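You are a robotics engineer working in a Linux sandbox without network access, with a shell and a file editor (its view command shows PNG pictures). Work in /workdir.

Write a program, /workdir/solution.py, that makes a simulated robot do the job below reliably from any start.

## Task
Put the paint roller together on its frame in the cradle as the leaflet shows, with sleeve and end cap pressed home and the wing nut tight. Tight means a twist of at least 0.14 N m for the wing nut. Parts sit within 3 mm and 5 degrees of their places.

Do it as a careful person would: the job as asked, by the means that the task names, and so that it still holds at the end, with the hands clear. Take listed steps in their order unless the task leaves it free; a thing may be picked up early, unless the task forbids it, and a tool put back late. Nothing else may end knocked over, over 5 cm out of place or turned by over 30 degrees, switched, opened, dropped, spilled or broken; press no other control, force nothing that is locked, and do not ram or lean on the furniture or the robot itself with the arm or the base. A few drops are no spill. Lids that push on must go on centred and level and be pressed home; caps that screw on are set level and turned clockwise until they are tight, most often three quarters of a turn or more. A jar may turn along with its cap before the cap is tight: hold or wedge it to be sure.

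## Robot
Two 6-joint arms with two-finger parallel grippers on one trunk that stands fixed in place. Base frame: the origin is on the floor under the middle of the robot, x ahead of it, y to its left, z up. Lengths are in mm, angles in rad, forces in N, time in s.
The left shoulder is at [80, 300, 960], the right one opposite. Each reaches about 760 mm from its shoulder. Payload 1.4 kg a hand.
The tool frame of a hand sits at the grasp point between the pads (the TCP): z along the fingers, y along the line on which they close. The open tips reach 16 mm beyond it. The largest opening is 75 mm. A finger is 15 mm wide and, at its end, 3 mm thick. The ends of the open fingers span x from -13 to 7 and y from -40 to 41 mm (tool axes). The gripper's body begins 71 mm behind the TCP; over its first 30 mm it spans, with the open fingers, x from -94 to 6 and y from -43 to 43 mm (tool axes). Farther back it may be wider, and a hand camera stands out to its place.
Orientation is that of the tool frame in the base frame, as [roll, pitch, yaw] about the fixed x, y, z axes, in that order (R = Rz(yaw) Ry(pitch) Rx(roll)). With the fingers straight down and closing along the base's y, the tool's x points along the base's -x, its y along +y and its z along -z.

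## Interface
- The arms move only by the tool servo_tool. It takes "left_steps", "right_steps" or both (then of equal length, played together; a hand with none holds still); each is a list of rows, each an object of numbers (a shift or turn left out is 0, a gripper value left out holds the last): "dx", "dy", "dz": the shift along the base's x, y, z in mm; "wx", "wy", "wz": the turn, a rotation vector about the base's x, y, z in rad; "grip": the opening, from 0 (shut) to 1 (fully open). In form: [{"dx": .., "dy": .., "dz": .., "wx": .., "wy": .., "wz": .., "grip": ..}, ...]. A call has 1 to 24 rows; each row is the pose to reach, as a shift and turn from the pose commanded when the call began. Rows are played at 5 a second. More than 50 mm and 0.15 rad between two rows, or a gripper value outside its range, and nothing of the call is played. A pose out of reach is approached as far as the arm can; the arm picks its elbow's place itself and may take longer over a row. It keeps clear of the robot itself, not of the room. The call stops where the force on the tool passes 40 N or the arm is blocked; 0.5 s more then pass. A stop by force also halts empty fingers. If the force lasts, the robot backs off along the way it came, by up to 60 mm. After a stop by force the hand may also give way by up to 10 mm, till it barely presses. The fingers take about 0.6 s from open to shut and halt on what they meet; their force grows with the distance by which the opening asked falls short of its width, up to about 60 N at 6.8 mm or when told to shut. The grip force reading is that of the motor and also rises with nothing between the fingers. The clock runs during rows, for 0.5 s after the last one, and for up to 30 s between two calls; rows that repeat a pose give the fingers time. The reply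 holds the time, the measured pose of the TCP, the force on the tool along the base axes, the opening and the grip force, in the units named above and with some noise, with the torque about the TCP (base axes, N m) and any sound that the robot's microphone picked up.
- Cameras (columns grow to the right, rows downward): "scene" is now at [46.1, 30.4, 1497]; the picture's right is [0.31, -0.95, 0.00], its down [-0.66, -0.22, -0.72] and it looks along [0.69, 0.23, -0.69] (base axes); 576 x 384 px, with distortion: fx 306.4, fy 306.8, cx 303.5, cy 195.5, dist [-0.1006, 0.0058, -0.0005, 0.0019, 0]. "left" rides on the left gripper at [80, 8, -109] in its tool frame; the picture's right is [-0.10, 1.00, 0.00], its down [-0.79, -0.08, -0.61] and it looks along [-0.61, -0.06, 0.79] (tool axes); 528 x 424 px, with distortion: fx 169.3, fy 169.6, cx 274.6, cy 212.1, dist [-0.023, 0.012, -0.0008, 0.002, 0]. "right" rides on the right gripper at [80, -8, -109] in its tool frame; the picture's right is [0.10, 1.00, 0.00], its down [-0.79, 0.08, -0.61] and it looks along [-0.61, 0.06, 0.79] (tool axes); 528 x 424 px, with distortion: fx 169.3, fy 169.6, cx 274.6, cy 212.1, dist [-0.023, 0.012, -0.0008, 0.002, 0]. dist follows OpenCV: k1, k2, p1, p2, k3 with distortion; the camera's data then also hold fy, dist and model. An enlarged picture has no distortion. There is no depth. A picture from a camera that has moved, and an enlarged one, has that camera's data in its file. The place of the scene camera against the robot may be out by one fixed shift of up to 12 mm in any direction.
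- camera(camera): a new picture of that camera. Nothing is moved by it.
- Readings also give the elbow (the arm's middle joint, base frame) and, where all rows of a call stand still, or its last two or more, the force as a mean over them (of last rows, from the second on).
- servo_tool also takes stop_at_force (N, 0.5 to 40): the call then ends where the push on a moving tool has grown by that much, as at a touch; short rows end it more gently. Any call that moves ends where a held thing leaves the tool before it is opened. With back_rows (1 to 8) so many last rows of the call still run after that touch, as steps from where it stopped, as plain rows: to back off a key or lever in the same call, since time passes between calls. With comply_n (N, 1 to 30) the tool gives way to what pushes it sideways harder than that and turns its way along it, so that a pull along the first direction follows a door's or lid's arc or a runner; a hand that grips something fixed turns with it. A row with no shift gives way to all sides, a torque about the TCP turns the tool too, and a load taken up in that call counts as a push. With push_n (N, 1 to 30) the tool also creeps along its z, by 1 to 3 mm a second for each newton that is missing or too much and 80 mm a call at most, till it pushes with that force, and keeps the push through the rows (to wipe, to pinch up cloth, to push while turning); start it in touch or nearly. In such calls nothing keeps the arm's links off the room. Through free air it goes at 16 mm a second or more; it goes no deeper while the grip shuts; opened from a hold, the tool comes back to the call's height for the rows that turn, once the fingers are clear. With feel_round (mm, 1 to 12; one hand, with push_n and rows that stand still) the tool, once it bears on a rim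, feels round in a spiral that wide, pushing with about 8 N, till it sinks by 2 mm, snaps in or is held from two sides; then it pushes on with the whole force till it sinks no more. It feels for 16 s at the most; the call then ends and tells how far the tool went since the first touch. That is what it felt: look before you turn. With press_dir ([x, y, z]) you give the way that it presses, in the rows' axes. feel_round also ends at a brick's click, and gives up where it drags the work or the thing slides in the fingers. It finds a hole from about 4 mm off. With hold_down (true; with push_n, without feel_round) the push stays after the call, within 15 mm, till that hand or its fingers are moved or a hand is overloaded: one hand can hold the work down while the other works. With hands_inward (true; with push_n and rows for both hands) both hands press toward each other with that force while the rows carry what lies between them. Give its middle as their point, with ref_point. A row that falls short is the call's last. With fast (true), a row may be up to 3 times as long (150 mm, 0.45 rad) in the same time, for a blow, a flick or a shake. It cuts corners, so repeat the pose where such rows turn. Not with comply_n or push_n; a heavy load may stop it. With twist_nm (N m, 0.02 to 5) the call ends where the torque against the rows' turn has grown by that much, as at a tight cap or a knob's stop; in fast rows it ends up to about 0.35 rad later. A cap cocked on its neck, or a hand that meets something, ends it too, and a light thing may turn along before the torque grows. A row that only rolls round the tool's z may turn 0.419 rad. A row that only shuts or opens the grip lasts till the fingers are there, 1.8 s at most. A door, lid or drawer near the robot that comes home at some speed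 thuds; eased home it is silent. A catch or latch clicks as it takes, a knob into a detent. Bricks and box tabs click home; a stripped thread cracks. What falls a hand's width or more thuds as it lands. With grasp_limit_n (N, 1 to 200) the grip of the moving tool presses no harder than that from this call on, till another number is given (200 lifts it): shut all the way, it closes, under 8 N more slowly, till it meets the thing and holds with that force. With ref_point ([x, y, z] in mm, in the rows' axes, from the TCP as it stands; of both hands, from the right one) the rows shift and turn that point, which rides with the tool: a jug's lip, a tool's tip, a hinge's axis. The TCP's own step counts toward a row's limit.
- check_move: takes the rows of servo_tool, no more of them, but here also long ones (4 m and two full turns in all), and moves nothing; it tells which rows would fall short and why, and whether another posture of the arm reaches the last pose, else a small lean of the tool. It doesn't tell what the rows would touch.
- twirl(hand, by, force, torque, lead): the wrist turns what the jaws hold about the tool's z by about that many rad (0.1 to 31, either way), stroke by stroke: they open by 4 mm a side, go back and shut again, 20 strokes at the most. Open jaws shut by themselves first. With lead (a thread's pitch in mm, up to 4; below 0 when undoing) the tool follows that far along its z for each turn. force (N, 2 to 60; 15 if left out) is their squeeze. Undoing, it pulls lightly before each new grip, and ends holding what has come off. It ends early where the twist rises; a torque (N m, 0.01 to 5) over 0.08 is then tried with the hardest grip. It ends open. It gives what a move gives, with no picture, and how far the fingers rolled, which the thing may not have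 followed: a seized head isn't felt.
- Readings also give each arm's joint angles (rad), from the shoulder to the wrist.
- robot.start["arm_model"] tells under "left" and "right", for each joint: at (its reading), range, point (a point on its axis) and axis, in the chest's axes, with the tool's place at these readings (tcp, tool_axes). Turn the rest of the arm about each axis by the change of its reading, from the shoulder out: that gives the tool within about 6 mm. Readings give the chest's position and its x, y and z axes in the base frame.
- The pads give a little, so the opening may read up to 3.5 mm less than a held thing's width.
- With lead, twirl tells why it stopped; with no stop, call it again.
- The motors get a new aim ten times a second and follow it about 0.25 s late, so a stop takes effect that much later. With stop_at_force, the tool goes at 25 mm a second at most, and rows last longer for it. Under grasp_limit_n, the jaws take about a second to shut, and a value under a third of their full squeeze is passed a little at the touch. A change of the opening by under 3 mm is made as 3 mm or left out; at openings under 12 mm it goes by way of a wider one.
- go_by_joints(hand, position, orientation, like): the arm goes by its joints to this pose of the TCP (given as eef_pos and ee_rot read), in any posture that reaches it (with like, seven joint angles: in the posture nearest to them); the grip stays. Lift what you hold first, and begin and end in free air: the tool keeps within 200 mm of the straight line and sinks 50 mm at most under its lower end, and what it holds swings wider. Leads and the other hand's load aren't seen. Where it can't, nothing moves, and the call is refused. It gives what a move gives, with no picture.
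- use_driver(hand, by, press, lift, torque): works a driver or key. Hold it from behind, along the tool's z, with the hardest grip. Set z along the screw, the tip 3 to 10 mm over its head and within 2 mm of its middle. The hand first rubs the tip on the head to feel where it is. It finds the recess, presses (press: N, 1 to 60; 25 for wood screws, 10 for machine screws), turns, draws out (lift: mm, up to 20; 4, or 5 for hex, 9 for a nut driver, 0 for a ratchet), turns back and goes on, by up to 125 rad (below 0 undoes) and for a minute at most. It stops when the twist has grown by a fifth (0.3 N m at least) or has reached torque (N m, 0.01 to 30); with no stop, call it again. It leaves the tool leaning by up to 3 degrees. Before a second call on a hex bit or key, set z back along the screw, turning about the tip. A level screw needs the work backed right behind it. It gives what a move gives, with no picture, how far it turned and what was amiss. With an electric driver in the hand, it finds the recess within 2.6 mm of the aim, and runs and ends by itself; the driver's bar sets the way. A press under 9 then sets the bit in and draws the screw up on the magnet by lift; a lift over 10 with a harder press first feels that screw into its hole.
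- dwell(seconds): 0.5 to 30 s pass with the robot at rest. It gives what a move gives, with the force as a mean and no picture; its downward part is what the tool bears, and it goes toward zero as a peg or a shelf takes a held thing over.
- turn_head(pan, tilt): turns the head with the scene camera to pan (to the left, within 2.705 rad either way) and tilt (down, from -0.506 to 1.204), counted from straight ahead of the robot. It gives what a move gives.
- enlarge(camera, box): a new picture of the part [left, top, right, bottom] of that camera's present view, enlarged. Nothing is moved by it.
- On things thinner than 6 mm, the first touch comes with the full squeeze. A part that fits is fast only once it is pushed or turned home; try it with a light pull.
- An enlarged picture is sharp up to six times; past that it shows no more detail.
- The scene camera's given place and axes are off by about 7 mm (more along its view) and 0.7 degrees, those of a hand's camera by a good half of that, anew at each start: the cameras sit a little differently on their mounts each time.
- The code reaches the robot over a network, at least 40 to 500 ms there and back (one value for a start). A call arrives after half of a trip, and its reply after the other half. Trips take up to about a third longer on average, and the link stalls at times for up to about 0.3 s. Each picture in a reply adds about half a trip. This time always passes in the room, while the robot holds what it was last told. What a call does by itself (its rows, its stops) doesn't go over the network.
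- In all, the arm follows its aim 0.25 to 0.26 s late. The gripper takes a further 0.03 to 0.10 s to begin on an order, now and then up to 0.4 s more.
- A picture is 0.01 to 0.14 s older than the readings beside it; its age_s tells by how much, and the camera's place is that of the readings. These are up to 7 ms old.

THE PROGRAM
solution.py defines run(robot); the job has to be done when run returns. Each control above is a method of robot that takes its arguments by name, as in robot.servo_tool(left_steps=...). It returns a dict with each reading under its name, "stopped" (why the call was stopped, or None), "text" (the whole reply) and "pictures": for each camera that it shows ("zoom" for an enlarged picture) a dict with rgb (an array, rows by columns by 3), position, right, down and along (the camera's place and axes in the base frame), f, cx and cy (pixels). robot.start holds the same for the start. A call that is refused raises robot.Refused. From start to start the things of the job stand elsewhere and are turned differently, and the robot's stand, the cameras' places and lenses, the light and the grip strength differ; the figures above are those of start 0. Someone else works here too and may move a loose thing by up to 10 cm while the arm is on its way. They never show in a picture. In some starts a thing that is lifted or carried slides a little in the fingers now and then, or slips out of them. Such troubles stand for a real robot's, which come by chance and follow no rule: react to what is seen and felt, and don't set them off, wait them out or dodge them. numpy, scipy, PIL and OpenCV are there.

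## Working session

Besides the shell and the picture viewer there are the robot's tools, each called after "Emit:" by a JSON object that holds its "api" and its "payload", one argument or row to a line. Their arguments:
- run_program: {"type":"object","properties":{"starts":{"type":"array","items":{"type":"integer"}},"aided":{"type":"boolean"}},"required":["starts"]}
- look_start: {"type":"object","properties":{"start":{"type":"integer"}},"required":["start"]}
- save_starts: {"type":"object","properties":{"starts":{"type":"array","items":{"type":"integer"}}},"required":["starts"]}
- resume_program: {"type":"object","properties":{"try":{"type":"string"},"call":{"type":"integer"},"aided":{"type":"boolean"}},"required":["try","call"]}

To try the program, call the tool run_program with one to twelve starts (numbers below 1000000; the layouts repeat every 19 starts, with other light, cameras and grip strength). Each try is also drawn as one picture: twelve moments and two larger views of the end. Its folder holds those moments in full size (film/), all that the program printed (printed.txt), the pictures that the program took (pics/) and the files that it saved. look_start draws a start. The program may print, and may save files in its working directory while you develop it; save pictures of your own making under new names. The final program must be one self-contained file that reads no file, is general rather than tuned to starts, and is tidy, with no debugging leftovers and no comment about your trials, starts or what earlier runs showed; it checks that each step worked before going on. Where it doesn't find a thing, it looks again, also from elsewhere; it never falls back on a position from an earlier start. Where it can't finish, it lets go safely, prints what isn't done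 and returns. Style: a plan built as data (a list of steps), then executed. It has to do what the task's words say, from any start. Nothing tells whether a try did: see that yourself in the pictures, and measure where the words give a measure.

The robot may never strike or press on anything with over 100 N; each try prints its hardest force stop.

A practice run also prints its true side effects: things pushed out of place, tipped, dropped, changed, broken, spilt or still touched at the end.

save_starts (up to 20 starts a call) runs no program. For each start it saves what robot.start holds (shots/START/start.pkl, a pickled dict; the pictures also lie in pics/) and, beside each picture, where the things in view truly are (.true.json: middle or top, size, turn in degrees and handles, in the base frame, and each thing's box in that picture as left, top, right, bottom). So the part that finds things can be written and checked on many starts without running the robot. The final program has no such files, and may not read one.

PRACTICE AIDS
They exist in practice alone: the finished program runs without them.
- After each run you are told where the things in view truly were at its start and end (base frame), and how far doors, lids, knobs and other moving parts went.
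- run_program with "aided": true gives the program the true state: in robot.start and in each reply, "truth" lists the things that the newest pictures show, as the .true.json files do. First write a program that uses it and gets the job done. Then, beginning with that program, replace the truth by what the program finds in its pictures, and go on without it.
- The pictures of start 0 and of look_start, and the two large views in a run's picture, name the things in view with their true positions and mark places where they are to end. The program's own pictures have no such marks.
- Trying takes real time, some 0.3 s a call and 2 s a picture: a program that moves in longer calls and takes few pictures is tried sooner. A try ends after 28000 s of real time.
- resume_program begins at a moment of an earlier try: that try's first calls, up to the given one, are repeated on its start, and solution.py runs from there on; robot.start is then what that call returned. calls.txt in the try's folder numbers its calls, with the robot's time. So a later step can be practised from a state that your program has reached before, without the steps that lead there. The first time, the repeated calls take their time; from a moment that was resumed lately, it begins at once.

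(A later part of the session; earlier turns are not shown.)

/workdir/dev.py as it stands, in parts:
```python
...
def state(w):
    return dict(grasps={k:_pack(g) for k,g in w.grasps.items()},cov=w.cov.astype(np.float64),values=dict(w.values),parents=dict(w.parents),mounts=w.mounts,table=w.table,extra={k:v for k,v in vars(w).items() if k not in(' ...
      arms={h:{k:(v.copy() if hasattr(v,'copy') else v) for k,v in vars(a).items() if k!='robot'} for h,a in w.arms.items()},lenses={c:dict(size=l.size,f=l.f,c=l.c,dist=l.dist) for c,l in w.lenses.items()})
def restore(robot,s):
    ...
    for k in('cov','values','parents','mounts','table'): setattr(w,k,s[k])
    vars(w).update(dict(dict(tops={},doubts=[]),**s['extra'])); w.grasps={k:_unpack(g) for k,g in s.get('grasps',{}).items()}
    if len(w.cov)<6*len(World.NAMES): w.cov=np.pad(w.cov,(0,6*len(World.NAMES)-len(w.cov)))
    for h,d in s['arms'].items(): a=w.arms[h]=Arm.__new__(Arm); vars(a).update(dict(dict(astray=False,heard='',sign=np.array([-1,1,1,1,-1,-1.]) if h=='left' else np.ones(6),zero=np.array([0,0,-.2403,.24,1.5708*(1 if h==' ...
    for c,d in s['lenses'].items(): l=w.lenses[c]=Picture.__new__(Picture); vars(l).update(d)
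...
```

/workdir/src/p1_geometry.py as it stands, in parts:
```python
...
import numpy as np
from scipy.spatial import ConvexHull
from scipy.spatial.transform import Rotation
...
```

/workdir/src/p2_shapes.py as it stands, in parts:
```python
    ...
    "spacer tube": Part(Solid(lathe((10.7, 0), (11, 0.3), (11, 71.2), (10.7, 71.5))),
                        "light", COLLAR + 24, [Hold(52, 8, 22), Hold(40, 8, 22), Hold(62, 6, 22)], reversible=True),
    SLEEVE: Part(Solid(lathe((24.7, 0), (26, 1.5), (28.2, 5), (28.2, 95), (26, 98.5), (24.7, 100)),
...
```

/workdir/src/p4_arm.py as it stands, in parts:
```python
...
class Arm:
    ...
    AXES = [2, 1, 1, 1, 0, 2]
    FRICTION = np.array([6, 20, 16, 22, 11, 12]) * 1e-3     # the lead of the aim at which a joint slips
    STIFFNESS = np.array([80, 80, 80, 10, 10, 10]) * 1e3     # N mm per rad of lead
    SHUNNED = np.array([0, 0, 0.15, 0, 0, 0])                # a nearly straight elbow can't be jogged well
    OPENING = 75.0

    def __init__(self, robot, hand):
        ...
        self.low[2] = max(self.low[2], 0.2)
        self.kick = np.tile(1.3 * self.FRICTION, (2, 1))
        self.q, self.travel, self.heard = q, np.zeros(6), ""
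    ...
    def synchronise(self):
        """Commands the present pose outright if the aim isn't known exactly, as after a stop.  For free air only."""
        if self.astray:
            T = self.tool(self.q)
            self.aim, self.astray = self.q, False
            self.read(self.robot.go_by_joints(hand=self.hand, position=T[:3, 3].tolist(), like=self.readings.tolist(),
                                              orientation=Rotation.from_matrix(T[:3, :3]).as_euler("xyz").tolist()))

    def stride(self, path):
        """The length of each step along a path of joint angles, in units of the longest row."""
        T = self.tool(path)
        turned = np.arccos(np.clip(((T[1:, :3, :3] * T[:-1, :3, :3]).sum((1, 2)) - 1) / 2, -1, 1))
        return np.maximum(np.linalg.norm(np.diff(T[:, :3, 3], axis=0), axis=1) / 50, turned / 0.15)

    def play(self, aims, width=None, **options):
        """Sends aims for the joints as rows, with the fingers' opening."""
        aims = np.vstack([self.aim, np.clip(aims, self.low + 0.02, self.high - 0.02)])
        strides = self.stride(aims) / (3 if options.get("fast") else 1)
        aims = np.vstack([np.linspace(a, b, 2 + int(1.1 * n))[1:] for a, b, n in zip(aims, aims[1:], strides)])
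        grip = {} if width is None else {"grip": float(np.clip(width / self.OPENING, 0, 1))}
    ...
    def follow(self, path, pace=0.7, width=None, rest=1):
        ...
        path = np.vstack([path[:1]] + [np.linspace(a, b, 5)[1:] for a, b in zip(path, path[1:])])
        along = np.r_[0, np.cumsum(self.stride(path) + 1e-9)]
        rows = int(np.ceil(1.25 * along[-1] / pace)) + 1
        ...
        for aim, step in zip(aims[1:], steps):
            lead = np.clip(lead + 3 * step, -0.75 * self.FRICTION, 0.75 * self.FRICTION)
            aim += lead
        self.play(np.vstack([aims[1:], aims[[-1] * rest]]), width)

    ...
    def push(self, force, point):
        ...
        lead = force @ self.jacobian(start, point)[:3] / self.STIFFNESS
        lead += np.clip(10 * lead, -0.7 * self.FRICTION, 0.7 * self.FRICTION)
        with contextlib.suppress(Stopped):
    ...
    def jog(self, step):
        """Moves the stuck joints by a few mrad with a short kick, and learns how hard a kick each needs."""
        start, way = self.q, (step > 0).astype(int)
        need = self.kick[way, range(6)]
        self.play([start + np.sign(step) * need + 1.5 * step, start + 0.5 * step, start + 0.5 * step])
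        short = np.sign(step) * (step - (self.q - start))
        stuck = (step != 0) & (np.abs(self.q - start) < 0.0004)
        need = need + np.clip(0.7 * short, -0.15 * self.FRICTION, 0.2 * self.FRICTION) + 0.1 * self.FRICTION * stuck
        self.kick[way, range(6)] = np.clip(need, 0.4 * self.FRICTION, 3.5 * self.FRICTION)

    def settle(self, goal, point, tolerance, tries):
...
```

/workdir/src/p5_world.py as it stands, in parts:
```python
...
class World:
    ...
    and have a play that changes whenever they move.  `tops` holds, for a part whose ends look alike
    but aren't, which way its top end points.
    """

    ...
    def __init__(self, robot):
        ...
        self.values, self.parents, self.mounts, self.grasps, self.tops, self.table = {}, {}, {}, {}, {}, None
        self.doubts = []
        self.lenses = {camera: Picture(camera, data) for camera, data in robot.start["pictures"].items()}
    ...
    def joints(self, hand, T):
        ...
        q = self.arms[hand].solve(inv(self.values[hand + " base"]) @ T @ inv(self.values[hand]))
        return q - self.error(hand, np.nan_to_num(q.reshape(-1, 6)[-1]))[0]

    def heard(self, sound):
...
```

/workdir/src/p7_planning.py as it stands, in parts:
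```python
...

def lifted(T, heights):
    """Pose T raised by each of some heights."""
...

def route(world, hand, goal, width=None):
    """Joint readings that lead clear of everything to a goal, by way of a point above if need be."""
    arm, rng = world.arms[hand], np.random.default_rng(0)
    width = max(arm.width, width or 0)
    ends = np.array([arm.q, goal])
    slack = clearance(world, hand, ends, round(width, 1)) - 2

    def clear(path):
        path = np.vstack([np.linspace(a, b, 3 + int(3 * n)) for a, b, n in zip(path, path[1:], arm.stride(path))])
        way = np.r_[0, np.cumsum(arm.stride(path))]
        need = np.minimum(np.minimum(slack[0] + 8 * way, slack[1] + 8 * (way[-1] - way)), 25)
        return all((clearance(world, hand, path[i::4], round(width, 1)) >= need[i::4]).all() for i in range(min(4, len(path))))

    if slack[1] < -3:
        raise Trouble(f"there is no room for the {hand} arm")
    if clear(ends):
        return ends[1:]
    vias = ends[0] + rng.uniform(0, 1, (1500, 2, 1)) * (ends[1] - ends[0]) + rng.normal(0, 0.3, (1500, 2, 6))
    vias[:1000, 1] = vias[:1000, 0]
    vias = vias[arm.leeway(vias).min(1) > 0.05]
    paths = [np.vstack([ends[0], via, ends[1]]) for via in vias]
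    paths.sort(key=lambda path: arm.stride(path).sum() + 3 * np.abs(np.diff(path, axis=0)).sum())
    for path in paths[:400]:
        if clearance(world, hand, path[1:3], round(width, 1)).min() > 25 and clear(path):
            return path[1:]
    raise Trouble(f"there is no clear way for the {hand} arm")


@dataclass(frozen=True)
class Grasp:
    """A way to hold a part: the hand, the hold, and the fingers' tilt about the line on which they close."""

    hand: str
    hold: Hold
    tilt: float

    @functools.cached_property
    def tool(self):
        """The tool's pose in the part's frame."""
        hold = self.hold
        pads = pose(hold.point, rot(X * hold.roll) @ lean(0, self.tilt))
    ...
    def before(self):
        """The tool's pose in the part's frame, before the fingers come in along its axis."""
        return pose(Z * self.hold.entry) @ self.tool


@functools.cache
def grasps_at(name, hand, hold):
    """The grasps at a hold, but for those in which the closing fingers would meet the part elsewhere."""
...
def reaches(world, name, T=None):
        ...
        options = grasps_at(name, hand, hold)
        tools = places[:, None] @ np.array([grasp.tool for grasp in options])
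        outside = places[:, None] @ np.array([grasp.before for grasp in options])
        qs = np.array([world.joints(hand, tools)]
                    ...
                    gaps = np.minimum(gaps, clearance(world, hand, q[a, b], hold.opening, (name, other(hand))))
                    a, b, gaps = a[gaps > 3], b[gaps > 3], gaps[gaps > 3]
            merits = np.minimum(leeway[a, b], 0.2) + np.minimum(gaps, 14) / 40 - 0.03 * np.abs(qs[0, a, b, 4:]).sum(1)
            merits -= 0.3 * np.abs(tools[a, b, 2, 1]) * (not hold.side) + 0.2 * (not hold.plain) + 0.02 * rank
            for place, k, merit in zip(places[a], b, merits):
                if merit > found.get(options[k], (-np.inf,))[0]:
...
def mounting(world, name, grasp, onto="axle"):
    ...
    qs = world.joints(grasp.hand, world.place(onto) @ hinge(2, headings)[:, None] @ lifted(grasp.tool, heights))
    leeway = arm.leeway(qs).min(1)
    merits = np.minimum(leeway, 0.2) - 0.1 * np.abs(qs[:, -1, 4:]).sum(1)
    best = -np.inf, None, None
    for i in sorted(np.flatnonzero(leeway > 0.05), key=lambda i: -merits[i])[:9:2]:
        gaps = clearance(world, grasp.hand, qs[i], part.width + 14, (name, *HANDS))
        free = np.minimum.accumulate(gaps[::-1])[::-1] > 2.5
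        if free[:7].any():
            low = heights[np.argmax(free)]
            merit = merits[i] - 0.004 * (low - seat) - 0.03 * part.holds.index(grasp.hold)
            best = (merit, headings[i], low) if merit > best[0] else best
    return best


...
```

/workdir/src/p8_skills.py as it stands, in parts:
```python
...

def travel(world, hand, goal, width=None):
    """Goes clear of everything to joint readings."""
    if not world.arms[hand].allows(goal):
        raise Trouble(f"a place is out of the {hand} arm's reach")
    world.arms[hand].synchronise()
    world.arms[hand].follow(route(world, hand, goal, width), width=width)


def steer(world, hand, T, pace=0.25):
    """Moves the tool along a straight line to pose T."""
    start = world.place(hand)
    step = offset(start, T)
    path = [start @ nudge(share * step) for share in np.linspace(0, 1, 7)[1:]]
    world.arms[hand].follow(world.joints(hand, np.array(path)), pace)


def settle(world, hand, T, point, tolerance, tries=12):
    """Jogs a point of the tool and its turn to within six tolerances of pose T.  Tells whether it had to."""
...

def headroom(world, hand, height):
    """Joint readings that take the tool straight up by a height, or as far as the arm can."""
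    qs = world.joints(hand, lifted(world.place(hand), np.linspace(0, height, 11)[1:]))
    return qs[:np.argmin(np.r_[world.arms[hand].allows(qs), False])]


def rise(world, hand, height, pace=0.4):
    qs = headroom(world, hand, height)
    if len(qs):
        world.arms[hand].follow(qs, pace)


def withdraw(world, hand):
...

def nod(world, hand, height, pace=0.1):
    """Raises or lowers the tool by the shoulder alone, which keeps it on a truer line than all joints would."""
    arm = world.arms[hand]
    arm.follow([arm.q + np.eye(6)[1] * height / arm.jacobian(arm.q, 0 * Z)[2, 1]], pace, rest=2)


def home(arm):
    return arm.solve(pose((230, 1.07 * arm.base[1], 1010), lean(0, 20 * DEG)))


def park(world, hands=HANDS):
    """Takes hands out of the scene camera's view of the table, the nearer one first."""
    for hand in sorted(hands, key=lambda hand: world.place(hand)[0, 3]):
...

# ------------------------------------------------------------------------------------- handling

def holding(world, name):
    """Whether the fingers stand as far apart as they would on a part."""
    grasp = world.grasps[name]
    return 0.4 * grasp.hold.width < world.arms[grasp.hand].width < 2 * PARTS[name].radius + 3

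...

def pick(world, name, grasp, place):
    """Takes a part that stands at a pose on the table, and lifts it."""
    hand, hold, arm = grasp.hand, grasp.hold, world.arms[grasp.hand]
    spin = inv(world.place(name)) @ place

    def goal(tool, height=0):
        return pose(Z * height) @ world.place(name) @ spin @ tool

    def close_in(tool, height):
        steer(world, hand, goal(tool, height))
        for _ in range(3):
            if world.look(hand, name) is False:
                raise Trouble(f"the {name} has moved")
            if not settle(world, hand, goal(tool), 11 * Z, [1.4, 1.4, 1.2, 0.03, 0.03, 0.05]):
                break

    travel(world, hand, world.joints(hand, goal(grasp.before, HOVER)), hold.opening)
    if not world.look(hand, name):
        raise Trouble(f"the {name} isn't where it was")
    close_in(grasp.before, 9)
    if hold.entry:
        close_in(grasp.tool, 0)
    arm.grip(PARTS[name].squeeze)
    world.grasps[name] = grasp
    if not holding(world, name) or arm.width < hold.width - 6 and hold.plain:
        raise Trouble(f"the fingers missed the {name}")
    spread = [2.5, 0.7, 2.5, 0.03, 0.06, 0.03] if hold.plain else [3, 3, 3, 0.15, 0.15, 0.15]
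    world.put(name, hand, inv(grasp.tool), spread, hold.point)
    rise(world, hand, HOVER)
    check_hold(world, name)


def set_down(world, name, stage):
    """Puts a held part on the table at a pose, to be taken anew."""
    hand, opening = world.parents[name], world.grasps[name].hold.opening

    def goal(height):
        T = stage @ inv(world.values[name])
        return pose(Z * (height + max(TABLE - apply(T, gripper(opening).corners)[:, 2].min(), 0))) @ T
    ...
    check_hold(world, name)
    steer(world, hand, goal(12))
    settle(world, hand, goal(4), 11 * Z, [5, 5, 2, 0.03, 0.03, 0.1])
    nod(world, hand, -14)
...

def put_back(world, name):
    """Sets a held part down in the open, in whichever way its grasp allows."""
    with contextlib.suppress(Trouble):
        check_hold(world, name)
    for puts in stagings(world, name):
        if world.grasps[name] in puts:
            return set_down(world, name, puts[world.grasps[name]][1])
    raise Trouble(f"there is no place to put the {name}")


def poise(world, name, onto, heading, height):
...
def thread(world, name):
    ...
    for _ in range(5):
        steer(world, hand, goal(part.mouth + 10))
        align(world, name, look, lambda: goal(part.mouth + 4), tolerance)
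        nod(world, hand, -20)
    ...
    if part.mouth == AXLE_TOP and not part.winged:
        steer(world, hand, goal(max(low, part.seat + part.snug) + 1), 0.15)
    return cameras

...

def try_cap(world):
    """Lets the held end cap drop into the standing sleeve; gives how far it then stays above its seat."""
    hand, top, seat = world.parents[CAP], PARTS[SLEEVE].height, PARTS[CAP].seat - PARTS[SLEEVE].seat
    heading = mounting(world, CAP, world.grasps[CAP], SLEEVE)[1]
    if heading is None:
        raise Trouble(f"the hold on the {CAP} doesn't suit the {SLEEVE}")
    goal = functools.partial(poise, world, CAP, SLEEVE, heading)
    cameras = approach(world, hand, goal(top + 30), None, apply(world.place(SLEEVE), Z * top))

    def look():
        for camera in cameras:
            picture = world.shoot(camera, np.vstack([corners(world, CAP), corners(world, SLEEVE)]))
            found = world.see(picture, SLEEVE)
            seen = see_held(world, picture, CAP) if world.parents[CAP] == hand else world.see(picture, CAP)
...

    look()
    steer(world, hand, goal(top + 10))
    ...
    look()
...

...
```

```bash
cd /workdir && grep -h STOP runs/044_*/notes.txt | cut -c1-170 | sed 's/^\[[^]]*\]//' | sort | uniq -c | sort -rn | head -20; for s in 19 21 28 29; do echo == $s; grep stroke runs/044_start$s/notes.txt | tail -7; done
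```

```text
      2  STOP stopped in row 11 (left hand): the held thing left the tool; the commanded pose is now the measured one
      1  STOP stopped in row 6 (right hand): the held thing left the tool; the commanded pose is now the measured one
      1  STOP stopped in row 24 (right hand): the arm was blocked; the commanded pose is now the measured one
      1  STOP stopped in row 15 (left hand): the force on the tool passed its limit at 69 N (the readings are from after the stop); the commanded pose is now the measu
      1  STOP stopped in row 12 (left hand): the held thing left the tool; the commanded pose is now the measured one
== 19
[711 t1263]    stroke 21>-55 F15 tz 0.05 turned 75 h 0.8 w 39.10 yaw 126
[718 t1280]    stroke 36>-70 F15 tz 0.05 turned 106 h -0.3 w 3.10 yaw 21
[724 t1294]    stroke 21>-55 F15 tz 0.05 turned 75 h 0.3 w 39.10 yaw 126
[730 t1310]    stroke 36>-70 F15 tz 0.08 turned 104 h -1.1 w 16.70 yaw 22
[736 t1324]    stroke 22>-55 F15 tz 0.05 turned 75 h -0.5 w 39.10 yaw 127
[743 t1341]    stroke 37>-70 F15 tz 1.75 turned 91 h -1.2 w 8.50 yaw 36
[753 t1357]    stroke -55>-80 F20 tz 0.52 turned 0 h -0.9 w 17.10 yaw 36
== 21
[546 t902]    stroke 11>-65 F15 tz 0.06 turned 76 h -0.4 w 38.90 yaw 115
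[552 t917]    stroke 25>-80 F15 tz 0.08 turned 104 h -1.1 w 16.80 yaw 12
[558 t930]    stroke 12>-65 F15 tz 0.03 turned 76 h -1.1 w 39.10 yaw 116
[564 t944]    stroke 26>-80 F15 tz 0.08 turned 104 h -1.8 w 16.80 yaw 11
[570 t958]    stroke 11>-65 F15 tz 0.04 turned 76 h -1.7 w 39.10 yaw 115
[576 t972]    stroke 25>-80 F15 tz 0.31 turned 81 h -1.5 w 17.40 yaw 34
[585 t985]    stroke -70>-95 F20 tz 0.97 turned 4 h -1.3 w 20.30 yaw 30
== 28
[608 t986]    stroke 27>-50 F15 tz 0.06 turned 76 h 0.1 w 39.20 yaw 131
[615 t1002]    stroke 41>-65 F15 tz 0.06 turned 103 h -0.4 w 16.20 yaw 28
[621 t1015]    stroke 28>-50 F15 tz 0.09 turned 76 h -0.3 w 39.20 yaw 132
[627 t1029]    stroke 42>-65 F15 tz 0.23 turned 87 h -0.8 w 16.70 yaw 45
[633 t1043]    stroke 45>-50 F15 tz -0.13 turned -4 h -1.0 w 17.30 yaw 50
[639 t1053]    stroke -55>-80 F20 tz 0.81 turned 13 h -0.7 w 17.80 yaw 37
[646 t1064]    stroke -55>-80 F20 tz 0.76 turned -0 h -0.5 w 17.80 yaw 37
== 29
[647 t1124]    stroke 28>-50 F15 tz 0.06 turned 77 h 0.2 w 39.20 yaw 130
[653 t1139]    stroke 40>-65 F15 tz 0.04 turned 103 h -0.4 w 16.60 yaw 27
[659 t1153]    stroke 27>-50 F15 tz 0.06 turned 78 h -0.3 w 39.20 yaw 130
[665 t1168]    stroke 40>-65 F15 tz 0.24 turned 82 h -0.7 w 17.20 yaw 47
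[671 t1182]    stroke 47>-50 F15 tz 0.01 turned -2 h -0.6 w 17.20 yaw 49
[678 t1195]    stroke -55>-80 F20 tz 0.9 turned 9 h -0.4 w 17.20 yaw 40
[685 t1206]    stroke -55>-80 F20 tz 0.89 turned 2 h -0.2 w 18.60 yaw 38
```

```bash
cd /workdir && cat > e1.py <<'EOF'
from ed import *
# ---- arm
sub('p4','''    FRICTION = np.array([6, 20, 16, 22, 11, 12]) * 1e-3     # the lead of the aim at which a joint slips
    STIFFNESS = np.array([80, 80, 80, 10, 10, 10]) * 1e3     # N mm per rad of lead
    SHUNNED = np.array([0, 0, 0.15, 0, 0, 0])                # a nearly straight elbow can't be jogged well
    OPENING = 75.0
''','''    FRICTION = np.array([6, 14.5, 14.5, 16, 13, 10.5]) * 1e-3    # the lead of the aim at which a joint slips
    DROOP = np.array([0, 2.5, 2.5, 2, 0, 0]) * 1e-3              # less of it going down, and more going up
    STIFFNESS = np.array([80, 80, 80, 10, 10, 10]) * 1e3         # N mm per rad of lead
    SHUNNED = np.array([0, 0, 0.15, 0, 0, 0])                    # a nearly straight elbow can't be jogged well
    KICK, GAIN = 1.5, np.array([1.5, 0.9, 1.3, 1.8, 1.8, 1.8])   # a jog's multiples of the friction and of its step
    OPENING = 75.0
''')
sub('p4','self.kick = np.tile(1.3 * self.FRICTION, (2, 1))','self.kicks = np.full((2, 6), self.KICK)')
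sub('p4','''        """Commands the present pose outright if the aim isn't known exactly, as after a stop.  For free air only."""
        if self.astray:
            T = self.tool(self.q)
            self.aim, self.astray = self.q, False
            self.read(self.robot.go_by_joints(hand=self.hand, position=T[:3, 3].tolist(), like=self.readings.tolist(),
                                              orientation=Rotation.from_matrix(T[:3, :3]).as_euler("xyz").tolist()))

    def stride(self, path):
        """The length of each step along a path of joint angles, in units of the longest row."""
        T = self.tool(path)
        turned = np.arccos(np.clip(((T[1:, :3, :3] * T[:-1, :3, :3]).sum((1, 2)) - 1) / 2, -1, 1))
        return np.maximum(np.linalg.norm(np.diff(T[:, :3, 3], axis=0), axis=1) / 50, turned / 0.15)

    def play(self, aims, width=None, **options):
        """Sends aims for the joints as rows, with the fingers' opening."""
        aims = np.vstack([self.aim, np.clip(aims, self.low + 0.02, self.high - 0.02)])
        strides = self.stride(aims) / (3 if options.get("fast") else 1)
''','''        """Commands the present pose outright, for when the aim isn't known exactly, as after a stop."""
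        T = self.tool(self.q)
        with contextlib.suppress(self.robot.Refused):
            reply = self.robot.go_by_joints(hand=self.hand, position=T[:3, 3].tolist(), like=self.readings.tolist(),
                                            orientation=Rotation.from_matrix(T[:3, :3]).as_euler("xyz").tolist())
            self.aim, self.astray = self.q, False
            self.read(reply)

    def apart(self, a, b):
        """How far apart the tool's poses at two sets of joint angles are, in units of the longest row."""
        A, B = self.tool(a), self.tool(b)
        turned = np.arccos(np.clip(((A[..., :3, :3] * B[..., :3, :3]).sum((-1, -2)) - 1) / 2, -1, 1))
        return np.maximum(np.linalg.norm(A[..., :3, 3] - B[..., :3, 3], axis=-1) / 50, turned / 0.15)

    def friction(self, q):
        """The joints' friction in a posture.  The shoulder's grows with its load."""
        return self.FRICTION * (1 + np.eye(6)[1] * np.sin(q[1]))

    def play(self, aims, width=None, **options):
        """Sends aims for the joints as rows, with the fingers' opening."""
        if self.astray:
            self.synchronise()
        aims = np.vstack([self.aim, np.clip(aims, self.low + 0.02, self.high - 0.02)])
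        strides = self.apart(aims[:-1], aims[1:]) / (3 if options.get("fast") else 1)
''')
sub('p4','along = np.r_[0, np.cumsum(self.stride(path) + 1e-9)]','along = np.r_[0, np.cumsum(self.apart(path[:-1], path[1:]) + 1e-9)]')
sub('p4','''            lead = np.clip(lead + 3 * step, -0.75 * self.FRICTION, 0.75 * self.FRICTION)
            aim += lead
''','''            lead = np.clip(lead + 3 * step / self.friction(aim), -0.9, 0.9)
            aim += lead * self.friction(aim) - np.abs(lead) * self.DROOP
        self.kicks += (self.KICK - self.kicks) * min(along[-1] / 6, 1) / 2
''')
sub('p4','lead += np.clip(10 * lead, -0.7 * self.FRICTION, 0.7 * self.FRICTION)','lead += np.clip(10 * lead / self.friction(start), -0.7, 0.7) * self.friction(start)')
sub('p4','''        start, way = self.q, (step > 0).astype(int)
        need = self.kick[way, range(6)]
        self.play([start + np.sign(step) * need + 1.5 * step, start + 0.5 * step, start + 0.5 * step])
        short = np.sign(step) * (step - (self.q - start))
        stuck = (step != 0) & (np.abs(self.q - start) < 0.0004)
        need = need + np.clip(0.7 * short, -0.15 * self.FRICTION, 0.2 * self.FRICTION) + 0.1 * self.FRICTION * stuck
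        self.kick[way, range(6)] = np.clip(need, 0.4 * self.FRICTION, 3.5 * self.FRICTION)
''','''        start, friction, way = self.q, self.friction(self.q), np.sign(step)
        used = (step > 0).astype(int), range(6)
        kick = way * self.kicks[used] * friction - np.abs(way) * self.DROOP + self.GAIN * step
        self.play(start + [kick, step / 2, step / 2])
        short = way * (step - (self.q - start)) / friction
        stuck = (step != 0) & (np.abs(self.q - start) < 0.0004)
        self.kicks[used] = np.clip(self.kicks[used] + np.clip(0.7 * short, -0.15, 0.2) + 0.1 * stuck, 0.8, 2.6)
''')
# ---- world
sub('p5','''        return q - self.error(hand, np.nan_to_num(q.reshape(-1, 6)[-1]))[0]
''','''        rows = np.vstack([self.arms[hand].q, q.reshape(-1, 6)])
        return q - self.error(hand, rows[np.isfinite(rows).all(1)][-1])[0]
''')
sub('p5','self.doubts = []','self.tried, self.doubts = [], []')
sub('p5','''    but aren't, which way its top end points.
''','''    but aren't, which way its top end points; `tried` holds the grasps used in the present step.
''')
# ---- planning
sub('p1','from scipy.spatial import ConvexHull','from scipy.sparse.csgraph import dijkstra\nfrom scipy.spatial import ConvexHull')
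fn('p7','route','''
def route(world, hand, goal, width=None):
    """Joint readings that lead clear of everything to a goal: the shortest way through a net of postures."""
    arm, rng = world.arms[hand], np.random.default_rng(0)
    ends, width = np.array([arm.q, goal]), round(max(arm.width, width or 0), 1)
    slack = clearance(world, hand, ends, width) - 2

    def roomy(qs):
        """Whether postures have the room that is due so far from the ends."""
        due = np.minimum((slack + 7 * arm.apart(qs[:, None], ends)).min(1), 25)
        return clearance(world, hand, qs, width) >= due

    def clear(a, b):
        qs = np.linspace(a, b, 4 + int(3 * arm.apart(a, b) + 10 * np.abs(a - b).max()))
        return all(roomy(qs[first::4]).all() for first in (2, 0, 1, 3))

    if slack[1] < -3:
        raise Trouble(f"there is no room for the {hand} arm")
    if clear(*ends):
        return ends[1:]
    exits = [pose(Z * up) @ T @ pose(-Z * back) for T in arm.tool(ends)
             for up in (0, 30, 70, 130) for back in (0, 30, 80, 140) if up or back]
    between = ends[0] + rng.uniform(0, 1, (250, 1)) * (ends[1] - ends[0]) + rng.normal(0, 0.35, (250, 6))
    nodes = np.vstack([arm.solve(np.array(exits)), between, home(arm)])
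    nodes = nodes[arm.leeway(nodes) > -0.02]
    nodes = np.vstack([ends, nodes[roomy(nodes)]])
    costs = arm.apart(nodes[:, None], nodes) + 3 * np.abs(nodes[:, None] - nodes).sum(2)
    costs, passable = 3 + costs ** 1.2, functools.cache(lambda i, j: clear(nodes[i], nodes[j]))
    for _ in range(1200):
        onward, path = dijkstra(costs, indices=1, return_predecessors=True)[1], [0]
        if onward[0] < 0:
            break
        while path[-1] != 1:
            path.append(onward[path[-1]])
        barred = next((leg for leg in zip(path, path[1:]) if not passable(*leg)), None)
        if barred is None:
            return nodes[path[1:]]
        costs[barred] = costs[barred[::-1]] = np.inf
    raise Trouble(f"there is no clear way for the {hand} arm")
''')
fn('p8','home','')
sub('p7','''def lifted(T, heights):''','''def home(arm):
    """Joint angles that keep an arm out of the scene camera's view of the table."""
    return arm.solve(pose((230, 1.07 * arm.base[1], 1010), lean(0, 20 * DEG)))


def lifted(T, heights):''')
sub('p8','''    """Takes hands out of the scene camera's view of the table, the nearer one first."""''','''    """Takes hands home, the nearer one first."""''')
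fn('p8','travel','''
def travel(world, hand, goal, width=None):
    """Goes clear of everything to joint readings; more slowly, if the arm is stopped for trailing its aim."""
    arm = world.arms[hand]
    if not arm.allows(goal):
        raise Trouble(f"a place is out of the {hand} arm's reach")
    for pace in (0.7, 0.35):
        try:
            for q in route(world, hand, goal, width):
                arm.follow([q], pace, width)
            return
        except Stopped as stop:
            if "blocked" not in str(stop):
                raise
    raise Trouble(f"the {hand} arm is blocked")
''')
sub('p9','''        arm.follow([arm.solve(pose((*T[:2, 3], 1000), lean(0, 20 * DEG))), home(arm)])
        arm.synchronise()
''','''        arm.follow([arm.solve(pose((*T[:2, 3], 1000), lean(0, 20 * DEG))), home(arm)])
''')
EOF
python3 e1.py && python3 t34.py
```

```text
from [  8.41 -29.97 106.25  85.06   3.1    8.24] [ 230.82  324.92 1008.68] to [-47.53  56.99  64.1   81.62 -47.95  58.95] [423.38 123.29 837.26]
0.00 [48.] 48:fing-leftwall 67:L3-leftwall 67:palm-leftwall
0.12 [48.] 50:fing-leftwall 63:palm-leftwall 92:L1-leftwall
0.25 [48.] 59:palm-leftwall 65:fing-leftwall 86:L1-leftwall
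0.38 [48.] 69:palm-leftwall 89:L1-leftwall 91:L2-leftwall
0.50 [48.] 92:L1-leftwall 96:palm-leftwall 108:L2-leftwall
0.62 [48.] 90:fing-sleeve 99:L1-leftwall 101:L1-trunk
0.75 [48.] 56:fing-sleeve 67:palm-sleeve 82:L3-axle
0.88 [25.] 25:fing-sleeve 34:palm-sleeve 56:L3-axle
1.00 [9.] 9:fing-sleeve 36:palm-sleeve 54:fing-cradle
there is no clear way for the left arm
1.7292873859405518
from [ 7.62 61.56 44.02 28.11 -8.54 -8.38] [699.16 406.3  815.6 ] to [-65.16  57.48  48.    56.27 -43.91 108.58] [ 423.17 -138.53  882.43]
0.00 [42.] 44:sleeve-table 51:L1-trunk 59:fing-table
0.12 [-1.] -1:sleeve-leaflet 35:sleeve-table 40:fing-leaflet
0.25 [0.] 0:sleeve-leaflet 29:sleeve-table 44:fing-table
0.38 [-9.] -9:fing-spacer t -9:palm-spacer t -2:fing-axle
0.50 [-8.] -10:sleeve-spacer t -9:sleeve-cradle -8:fing-spacer t
0.62 [-15.] -17:sleeve-cradle -3:fing-cradle 8:sleeve-hub
0.75 [8.] 6:sleeve-cradle 16:fing-cradle 31:sleeve-bush
0.88 [39.] 39:sleeve-bush 48:sleeve-table 50:sleeve-cradle
1.00 [46.] 53:L3-otherarm 55:L1-trunk 61:sleeve-table
[[ -9.84  28.94  44.54  56.09 -29.38  38.8 ]
 [-34.87  30.28  39.27  50.04 -37.16  84.84]
 [-65.16  57.48  48.    56.27 -43.91 108.58]]
0.2469313144683838
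from [ 13.12  49.54  67.8   49.54 -27.33 108.79] [536.26 -84.66 812.38] to [36.33 43.57 50.77 15.11 -1.18  4.37] [ 591.89   99.54 1011.03]
0.00 [18.] 18:fing-cradle 25:palm-cradle 39:wing nut-cradle
0.12 [10.] 10:fing-cradle 19:palm-cradle 31:wing nut-cradle
0.25 [-0.] 0:fing-cradle 16:palm-cradle 24:wing nut-cradle
0.38 [12.] 12:fing-cradle 24:palm-cradle 29:wing nut-cradle
0.50 [14.] 14:fing-cradle 31:wing nut-cradle 41:palm-cradle
0.62 [12.] 12:fing-cradle 20:wing nut-cradle 23:fing-sleeve
0.75 [5.] 5:fing-end cap 7:fing-sleeve 10:wing nut-sleeve
0.88 [4.] 4:wing nut-bush 8:wing nut-end cap 11:fing-axle
1.00 [29.] 29:wing nut-axle 36:fing-axle 39:wing nut-bush
[[ 11.39  43.31  65.27  59.17 -27.71 106.89]
 [ 22.32  37.28  63.07  40.21 -22.15  84.51]
 [ 23.47  41.27  56.76   9.91  -8.76  29.99]
 [ 36.33  43.57  50.77  15.11  -1.18   4.37]]
0.48569583892822266
from [  46.56   46.04   65.15   63.13    0.71 -107.93] [441.36  -1.06 811.52] to [ 37.    40.33  77.59 -30.31   1.2    0.5 ] [ 585.35   91.97 1009.27]
0.00 [48.] 53:wing nut-table 55:fing-table 55:palm-cradle
0.12 [48.] 56:fing-table 58:wing nut-table 61:palm-cradle
0.25 [48.] 60:fing-cradle 60:palm-cradle 61:fing-table
0.38 [48.] 48:fing-cradle 54:wing nut-cradle 55:fing-sleeve
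0.50 [29.] 29:fing-sleeve 37:wing nut-sleeve 38:fing-end cap
0.62 [8.] 8:fing-sleeve 16:fing-end cap 17:wing nut-sleeve
0.75 [-4.] -4:wing nut-sleeve -3:fing-end cap -1:fing-sleeve
0.88 [-4.] -4:wing nut-bush 1:wing nut-axle 4:wing nut-end cap
1.00 [30.] 30:wing nut-axle 39:fing-axle 40:wing nut-bush
[[ 46.58  35.24  63.16 -19.39   1.03 -28.44]
 [ 37.    40.33  77.59 -30.31   1.2    0.5 ]]
0.16962790489196777
```

```bash
cd /workdir && cat > e2.py <<'EOF'
from ed import *
sub('p7','due = np.minimum((slack + 7 * arm.apart(qs[:, None], ends)).min(1), 25)','due = np.minimum((slack + 8 * np.maximum(arm.apart(qs[:, None], ends) - 0.6, 0)).min(1), 25)')
# reaches: small gaps as a last resort, and grasps tried before count less
sub('p7','a, b, gaps = a[gaps > 3], b[gaps > 3], gaps[gaps > 3]','a, b, gaps = a[gaps > 0], b[gaps > 0], gaps[gaps > 0]')
sub('p7','''            merits = np.minimum(leeway[a, b], 0.2) + np.minimum(gaps, 14) / 40 - 0.03 * np.abs(qs[0, a, b, 4:]).sum(1)
            merits -= 0.3 * np.abs(tools[a, b, 2, 1]) * (not hold.side) + 0.2 * (not hold.plain) + 0.02 * rank
''','''            merits = np.minimum(leeway[a, b], 0.2) + np.interp(gaps, (0, 3, 14), (-0.1, 0.075, 0.35)) - dislikes[b]
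            merits -= 0.03 * np.abs(qs[0, a, b, 4:]).sum(1) + 0.3 * np.abs(tools[a, b, 2, 1]) * (not hold.side)
''')
sub('p7','''        tools = places[:, None] @ np.array([grasp.tool for grasp in options])
''','''        dislikes = np.array([0.04 * sum(map(grasp.resembles, world.tried)) for grasp in options])
        dislikes += 0.2 * (not hold.plain) + 0.02 * rank
        tools = places[:, None] @ np.array([grasp.tool for grasp in options])
''')
sub('p7','''        return pose(Z * self.hold.entry) @ self.tool
''','''        return pose(Z * self.hold.entry) @ self.tool

    def resembles(self, grasp):
        return (self.hand, self.hold) == (grasp.hand, grasp.hold) and abs(self.tilt - grasp.tilt) < 10 * DEG
''')
sub('p7','''    leeway = arm.leeway(qs).min(1)
    merits = np.minimum(leeway, 0.2) - 0.1 * np.abs(qs[:, -1, 4:]).sum(1)
    best = -np.inf, None, None
    for i in sorted(np.flatnonzero(leeway > 0.05), key=lambda i: -merits[i])[:9:2]:
        gaps = clearance(world, grasp.hand, qs[i], part.width + 14, (name, *HANDS))
        free = np.minimum.accumulate(gaps[::-1])[::-1] > 2.5
        if free[:7].any():
            low = heights[np.argmax(free)]
            merit = merits[i] - 0.004 * (low - seat) - 0.03 * part.holds.index(grasp.hold)
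            best = (merit, headings[i], low) if merit > best[0] else best
    return best
''','''    leeway = arm.leeway(qs).min(1)
    merits = np.interp(leeway, (-0.15, 0.05, 0.2), (-0.75, 0.05, 0.2)) - 0.1 * np.abs(qs[:, -1, 4:]).sum(1)
    best = -np.inf, None, None
    for i in sorted(np.flatnonzero(arm.allows(qs).all(1)), key=lambda i: -merits[i])[:9:2]:
        gaps = np.minimum.accumulate(clearance(world, grasp.hand, qs[i, ::-1], part.width + 14, (name, *HANDS)))[::-1]
        if gaps[6] > 0:
            low = heights[np.argmax(gaps >= min(gaps[6], 2.5))]
            merit = merits[i] - 0.004 * (low - seat) - 0.03 * part.holds.index(grasp.hold) - 0.1 * max(2.5 - gaps[6], 0)
            best = (merit, headings[i], low) if merit > best[0] else best
    return best
''')
sub('p2','Hold(62, 6, 22)]','Hold(70, 5, 22)]')
# ---- moving
sub('p8','point, tolerance, tries=12)','point, tolerance, tries=8)')
fn('p8','headroom','''
def headroom(world, hand, height):
    """Joint readings that take the tool up by a height: straight while the arm can, then by the shoulder alone."""
    arm = world.arms[hand]
    qs = world.joints(hand, lifted(world.place(hand), np.linspace(0, height, 11)))
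    qs[0] = arm.q
    for i in range(1, len(qs)):
        if not arm.allows(qs[i]):
            qs[i:] = np.clip(nodded(arm, qs[i - 1], height / 10), arm.low, arm.high)
            qs[i + 1:] = np.nan
    return qs[1:]
''')
fn('p8','rise','''
def rise(world, hand, height, pace=0.4):
    world.arms[hand].follow(headroom(world, hand, height), pace)
''')
fn('p8','nod','''
def nod(world, hand, height, pace=0.1):
    arm = world.arms[hand]
    arm.follow([nodded(arm, arm.q, height)], pace, rest=2)
''')
sub('p8','''def headroom(''','''def nodded(arm, q, height):
    """Joint angles that raise or lower the tool by the shoulder alone, which keeps it on a truer line than all would."""
    return np.clip(q + np.eye(6)[1] * height / arm.jacobian(q, 0 * Z)[2, 1], arm.low, arm.high)


def headroom(''')
sub('p8','''        if not arm.allows(qs[i]):
            qs[i:] = np.clip(nodded(arm, qs[i - 1], height / 10), arm.low, arm.high)
            qs[i + 1:] = np.nan
''','''        if not arm.allows(qs[i]):
            qs[i] = nodded(arm, qs[i - 1], height / 10)
''')
# ---- seeing
fn('p8','survey','''
def see_loose(world, picture, name):
    """Fits a part that lies loose, on the table or in the sleeve, and may have been nudged."""
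    axes = pose(Z * PARTS[name].height / 2, world.values[name][:3, :3].T)
    spread = np.array([2, 2, 4, 0.15, 0.15, 0] if world.parents[name] else [6, 6, 0.5, 0.01, 0.01, 0.12])
    for share, least in ((0.03, 0.48), (1, 0.55)):
        before = world.cov.copy()
        world.loosen(name, share * spread, axes)
        if found := world.see(picture, name, least=least):
            break
        world.cov = before
    return found


def look_at_loose(world, camera, name):
    return see_loose(world, world.shoot(camera, corners(world, name), 20), name)


def survey(world):
    """Confirms or finds anew each part that should be loose."""
    park(world)
    loose = [name for name in PARTS if world.parents.get(name) in (None, SLEEVE)]
    picture = world.shoot("scene", box(*world.table.T, [TABLE]), 0)
    for name in loose:
        if name in world.values and world.see(picture, name, least=0.5) is False:
            if not look_at_loose(world, "scene", name):
                world.forget(name)
    find_parts(world, picture, loose)
''')
fn('p8','pick','''
def pick(world, name, grasp, place):
    """Takes a part that stands at a pose on the table, and lifts it."""
    hand, hold, arm = grasp.hand, grasp.hold, world.arms[grasp.hand]
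    spin = inv(world.place(name)) @ place

    def goal(tool, height=0):
        return pose(Z * height) @ world.place(name) @ spin @ tool

    def close_in(tool, rounds):
        for _ in range(rounds):
            if look_at_loose(world, hand, name) is False:
                raise Trouble(f"the {name} has moved")
            if not settle(world, hand, goal(tool), 11 * Z, [1.4, 1.4, 1.2, 0.03, 0.03, 0.05]):
                break

    world.tried.append(grasp)
    hovers = world.joints(hand, lifted(goal(grasp.before), HOVER + np.arange(0, 61, 15)))
    gaps = [min(clearance(world, hand, [q], hold.opening)[0], 22) if arm.allows(q) else -np.inf for q in hovers]
    travel(world, hand, hovers[np.argmax(gaps)], hold.opening)
    if not look_at_loose(world, hand, name):
        raise Trouble(f"the {name} isn't where it was")
    height = world.place(hand)[2, 3] - goal(grasp.before)[2, 3]
    settle(world, hand, goal(grasp.before, height), 11 * Z, [2.5, 2.5, 10, 0.06, 0.06, 0.1], tries=4)
    steer(world, hand, goal(grasp.before, 12))
    close_in(grasp.before, 3)
    if hold.entry:
        nod(world, hand, -0.8 * hold.entry)
        settle(world, hand, goal(grasp.tool), 11 * Z, [3, 3, 3, 0.1, 0.1, 0.1], tries=3)
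    arm.grip(PARTS[name].squeeze)
    world.grasps[name] = grasp
    if not holding(world, name) or arm.width < hold.width - 6 and hold.plain:
        raise Trouble(f"the fingers missed the {name}")
    spread = [2.5, 0.7, 2.5, 0.03, 0.06, 0.03] if hold.plain else [3, 3, 3, 0.15, 0.15, 0.15]
    world.put(name, hand, inv(grasp.tool), spread, hold.point)
    rise(world, hand, HOVER)
    check_hold(world, name)
''')
sub('p8','''    def close_in(tool, rounds):
        for _ in range(rounds):
            if look_at_loose(world, hand, name) is False:
                raise Trouble(f"the {name} has moved")
            if not settle(world, hand, goal(tool), 11 * Z, [1.4, 1.4, 1.2, 0.03, 0.03, 0.05]):
                break

''','')
sub('p8','''    close_in(grasp.before, 3)
''','''    for _ in range(3):
        if look_at_loose(world, hand, name) is False:
            raise Trouble(f"the {name} has moved")
        if not settle(world, hand, goal(grasp.before), 11 * Z, [1.4, 1.4, 1.2, 0.03, 0.03, 0.05]):
            break
''')
sub('p8','''        steer(world, hand, goal(part.mouth + 10))
        align''','''        steer(world, hand, goal(part.mouth + 13))
        align''')
sub('p8','''        steer(world, hand, goal(max(low, part.seat + part.snug) + 1), 0.15)
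''','''        drop = on_axle(world, name)[1] - max(low, part.seat + part.snug) - 3
        steer(world, hand, pose(-max(drop, 0) * world.place("axle")[:3, 2]) @ world.place(hand), 0.15)
''')
fn('p8','try_cap','''
def try_cap(world):
    """Lets the held end cap drop into the standing sleeve; gives how far it then stays above its seat."""
    hand, top, seat = world.parents[CAP], PARTS[SLEEVE].height, PARTS[CAP].seat - PARTS[SLEEVE].seat
    heading = mounting(world, CAP, world.grasps[CAP], SLEEVE)[1]
    if heading is None:
        raise Trouble(f"the hold on the {CAP} doesn't suit the {SLEEVE}")
    goal = functools.partial(poise, world, CAP, SLEEVE, heading)
    cameras = approach(world, hand, goal(top + 30), None, apply(world.place(SLEEVE), Z * top))

    def look():
        seen = set()
        for camera in cameras:
            picture = world.shoot(camera, np.vstack([corners(world, CAP), corners(world, SLEEVE)]))
            for name in (SLEEVE, CAP):
                if (see_held if world.parents[name] == hand else see_loose)(world, picture, name):
                    seen.add(name)
        if len(seen) < 2:
            raise Trouble(f"the {CAP} and the {SLEEVE} aren't where they should be")

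    look()
    steer(world, hand, goal(top + 13))
    align(world, CAP, look, lambda: goal(top + 4), [1, 1, 2, 0.03, 0.03, 0.1])
    settle(world, hand, goal(top - 3), world.values[CAP][:3, 3], [1.5, 1.5, 1.5, 0.05, 0.05, 0.2], tries=4)
    world.arms[hand].fingers(world.grasps[CAP].hold.opening, rows=3)
    world.loosen(SLEEVE, [2, 2, 0, 0.005, 0.005, 0])
    world.put(CAP, SLEEVE, pose(Z * (seat + 1)), [0.4, 0.4, 2, 0.015, 0.015, 0])
    look()
    look()
    rise(world, hand, 40)
    proud = world.values[CAP][2, 3] - seat
    if not -1 < proud < 2.5 or angle(world.values[CAP][:3, 2], Z) > 3 * DEG:
        raise Trouble(f"the {CAP} hasn't dropped into the {SLEEVE}")
    return proud
''')
sub('p9','''        fetch(world, CAP)
        proud = try_cap(world)
        if not -1 < proud < 2.5:
            raise Trouble(f"the {CAP} hasn't dropped into the {SLEEVE}")
        world.tops[SLEEVE] = Z if proud > 0.7 else -Z
''','''        fetch(world, CAP, lambda grasp: mounting(world, CAP, grasp, SLEEVE)[0])
        world.tops[SLEEVE] = Z if try_cap(world) > 0.7 else -Z
''')
sub('p8','''    steer(world, hand, goal(10))
    for _ in range(4):''','''    steer(world, hand, goal(13))
    for _ in range(4):''')
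sub('p8','''    steer(world, hand, goal(12))
    settle(world, hand, goal(4)''','''    steer(world, hand, goal(14))
    settle(world, hand, goal(4)''')
# ---- nut
fn('p8','stroke','''
def stroke(world, hand, tilt, start, end, firm):
    """Grips the wing nut at a heading, turns the hand toward another and lets go.

    A light grip slips if the nut comes to its seat; a firm one goes by short steps, and only till the nut is tight.
    Gives the twist at the end, how far the nut has turned, and its height above its seat.
    """
    arm, before = world.arms[hand], yaw_of(world.values[NUT])
    sweep(world, hand, tilt, start)
    settle(world, hand, spanner(world, start, tilt), 4 * Z, [4, 3, 4, 0.1, 0.1, 0.15], tries=4)
    arm.grip(40 if firm else 15)
    if not 2 < arm.width < PARTS[NUT].width + 5:
        raise Trouble(f"the fingers missed the {NUT}")
    with contextlib.suppress(Stopped):
        for heading in np.linspace(start, end, 2 + firm * int((start - end) / (12 * DEG)))[1:]:
            sweep(world, hand, tilt, heading)
            if arm.twist > TIGHT:
                break
    twist, half = arm.twist, (start - heading) / 2
    arm.fingers(SPAN)
    height = find_nut(world, hand)
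    return twist, half + wrap(before - yaw_of(world.values[NUT]) - half, np.pi), height
''')
sub('p9','''TIGHT = 0.3     # N m as read: the twist asked for, and the joints' friction with a margin


''','')
sub('p9','''# ------------------------------------------------------------------------------------------ job

''','''# ------------------------------------------------------------------------------------------ job

''')
sub('p8','''------------------------------------- handling

''','''------------------------------------- handling

TIGHT = 0.4     # N m as read: the twist asked for, and the joints' friction with a margin


''')
s=open('src/p9_job.py').read(); a=s.index('    down = False\n'); b=s.index('    raise Trouble(f"the {NUT} doesn\'t come tight")')
s=s[:a]+'''    firm = tight = False
    for _ in range(60):
        yaw = yaw_of(world.values[NUT])
        start = high - (high - yaw) % (90 * DEG)
        end = low if tight else max(high - (100 if abs(wrap(start - yaw, np.pi)) < 0.1 else 115) * DEG, low)
        twist, turned, height = stroke(world, hand, tilt, start, end, firm)
        if tight and twist > TIGHT and turned < 15 * DEG:
            rise(world, hand, 50)
            return
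        tight = twist > TIGHT and height < 2
        firm = firm or tight or height < 0.8 or turned < start - end - 35 * DEG
'''+s[b:]
open('src/p9_job.py','w').write(s)
# ---- executor
fn('p9','execute','''
def execute(world, plan, attempts=8):
    """Does the steps in their order, each anew after a mishap.  Gives those that aren't done."""
    mishaps = Trouble, world.robot.Refused, np.linalg.LinAlgError
    for done, (step, *details) in enumerate(plan):
        world.tried.clear()
        for attempt in range(attempts):
            try:
                if attempt:
                    recover(world)
                step(world, *details)
                break
            except mishaps as trouble:
                print(f"{step.__name__}: {trouble}")
        else:
            for way_out in (recover, let_go, recover):
                with contextlib.suppress(*mishaps):
                    way_out(world)
            return plan[done:]
    return []
''')
sub('p9','''PLAN = [''','''def let_go(world):
    """Lowers whatever is still held onto what is under it, and opens the fingers."""
    for hand, arm in world.arms.items():
        for name in world.children(hand):
            qs = headroom(world, hand, TABLE - corners(world, name)[:, 2].min())
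            with contextlib.suppress(Trouble):
                arm.follow(qs[:1 + np.argmin(np.r_[clearance(world, hand, qs) > 5, False])], 0.2)
            world.forget(name)
            arm.fingers(arm.width + 16, rows=3)


PLAN = [''')
sub('p8','''def put_back(world, name):
    """Sets a held part down in the open, in whichever way its grasp allows."""
    with contextlib.suppress(Trouble):
        check_hold(world, name)
    for puts in stagings(world, name):
        if world.grasps[name] in puts:
            return set_down(world, name, puts[world.grasps[name]][1])
    raise Trouble(f"there is no place to put the {name}")
''','''def put_back(world, name):
    """Sets a held part down in the open, in whichever way its grasp allows."""
    with contextlib.suppress(Trouble):
        check_hold(world, name)
    options = (puts[world.grasps[name]] for puts in stagings(world, name) if world.grasps[name] in puts)
    options = list(itertools.islice(options, 4))
    if not options:
        raise Trouble(f"there is no place to put the {name}")
    set_down(world, name, max(options, key=lambda option: option[0])[1])
''')
sub('dev.py',"dict(dict(tops={},doubts=[]),**s['extra']))","dict(dict(tops={},doubts=[]),**s['extra']),tried=[])")
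sub('dev.py',"dict(astray=False,heard='',","dict(astray=False,heard='',kicks=np.full((2,6),1.5),")
sub('dev.py',"'lenses','blocks','grasps')","'lenses','blocks','grasps','tried')")
EOF
python3 e2.py && python3 t34.py | grep -v '^[01]\.' && sed -n '/^def tighten/,/^def inspect/p' src/p9*
```

```text
from [  8.41 -29.97 106.25  85.06   3.1    8.24] [ 230.82  324.92 1008.68] to [-47.53  56.99  64.1   81.62 -47.95  58.95] [423.38 123.29 837.26]
[[-41.83   6.17  94.23  81.41 -35.98  13.67]
 [-45.37  26.14  83.65  89.09 -51.84  29.62]
 [-47.53  56.99  64.1   81.62 -47.95  58.95]]
from [ 7.62 61.56 44.02 28.11 -8.54 -8.38] [699.16 406.3  815.6 ] to [-65.16  57.48  48.    56.27 -43.91 108.58] [ 423.17 -138.53  882.43]
[[ -9.84  28.94  44.54  56.09 -29.38  38.8 ]
 [-34.87  30.28  39.27  50.04 -37.16  84.84]
 [-65.16  57.48  48.    56.27 -43.91 108.58]]
from [ 13.12  49.54  67.8   49.54 -27.33 108.79] [536.26 -84.66 812.38] to [36.33 43.57 50.77 15.11 -1.18  4.37] [ 591.89   99.54 1011.03]
[[ 32.25  19.27  63.36  64.12 -12.27  88.08]
 [ 36.33  43.57  50.77  15.11  -1.18   4.37]]
from [  46.56   46.04   65.15   63.13    0.71 -107.93] [441.36  -1.06 811.52] to [ 37.    40.33  77.59 -30.31   1.2    0.5 ] [ 585.35   91.97 1009.27]
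[[ 46.58  35.24  63.16 -19.39   1.03 -28.44]
 [ 37.    40.33  77.59 -30.31   1.2    0.5 ]]
def tighten(world):
    """Runs the wing nut down by quarter turns, held by its tips and by its sides in turn, and makes it tight."""
    if world.parents.get(NUT) != "axle":
        mount(world, NUT)
    hand, tilt, low, high = swivel(world)
    middle = spanner(world, (low + high) / 2, tilt)
    park(world, [other(hand)])
    travel(world, hand, world.joints(hand, pose(Z * 45) @ middle), SPAN)
    find_nut(world, hand)
    steer(world, hand, spanner(world, (low + high) / 2, tilt))
    firm = tight = False
    for _ in range(60):
        yaw = yaw_of(world.values[NUT])
        start = high - (high - yaw) % (90 * DEG)
        end = low if tight else max(high - (100 if abs(wrap(start - yaw, np.pi)) < 0.1 else 115) * DEG, low)
        twist, turned, height = stroke(world, hand, tilt, start, end, firm)
        if tight and twist > TIGHT and turned < 15 * DEG:
            rise(world, hand, 50)
            return
        tight = twist > TIGHT and height < 2
        firm = firm or tight or height < 0.8 or turned < start - end - 35 * DEG
    raise Trouble(f"the {NUT} doesn't come tight")


def inspect(world):
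```

```bash
cd /workdir && (timeout 3000 python3 t13.py "range(0,19)" > t13.out 2>&1 &) ; grep -n '> tighten' runs/044_start28/notes.txt runs/044_start34/notes.txt; grep -n '> find_top' runs/044_start20/notes.txt runs/044_start24/notes.txt; python3 build.py dev 044_start34:647:tighten 044_start20:171:find_top 044_start24:159:find_top
```

```text
runs/044_start28/notes.txt:140:[479 t689] > tighten ()
runs/044_start34/notes.txt:163:[647 t941] > tighten ()
runs/044_start34/notes.txt:199:[845 t1377] > tighten ()
runs/044_start34/notes.txt:206:[850 t1389] > tighten ()
runs/044_start34/notes.txt:213:[934 t1580] > tighten ()
runs/044_start34/notes.txt:218:[939 t1580] > tighten ()
runs/044_start20/notes.txt:47:[171 t259] > find_top ()
runs/044_start20/notes.txt:65:[252 t382] > find_top ()
runs/044_start20/notes.txt:74:[257 t392] > find_top ()
runs/044_start20/notes.txt:83:[262 t403] > find_top ()
runs/044_start20/notes.txt:92:[267 t413] > find_top ()
runs/044_start24/notes.txt:47:[159 t286] > find_top ()
runs/044_start24/notes.txt:56:[182 t361] > find_top ()
runs/044_start24/notes.txt:65:[186 t361] > find_top ()
runs/044_start24/notes.txt:72:[189 t361] > find_top ()
runs/044_start24/notes.txt:79:[192 t361] > find_top ()
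2214 lines
```

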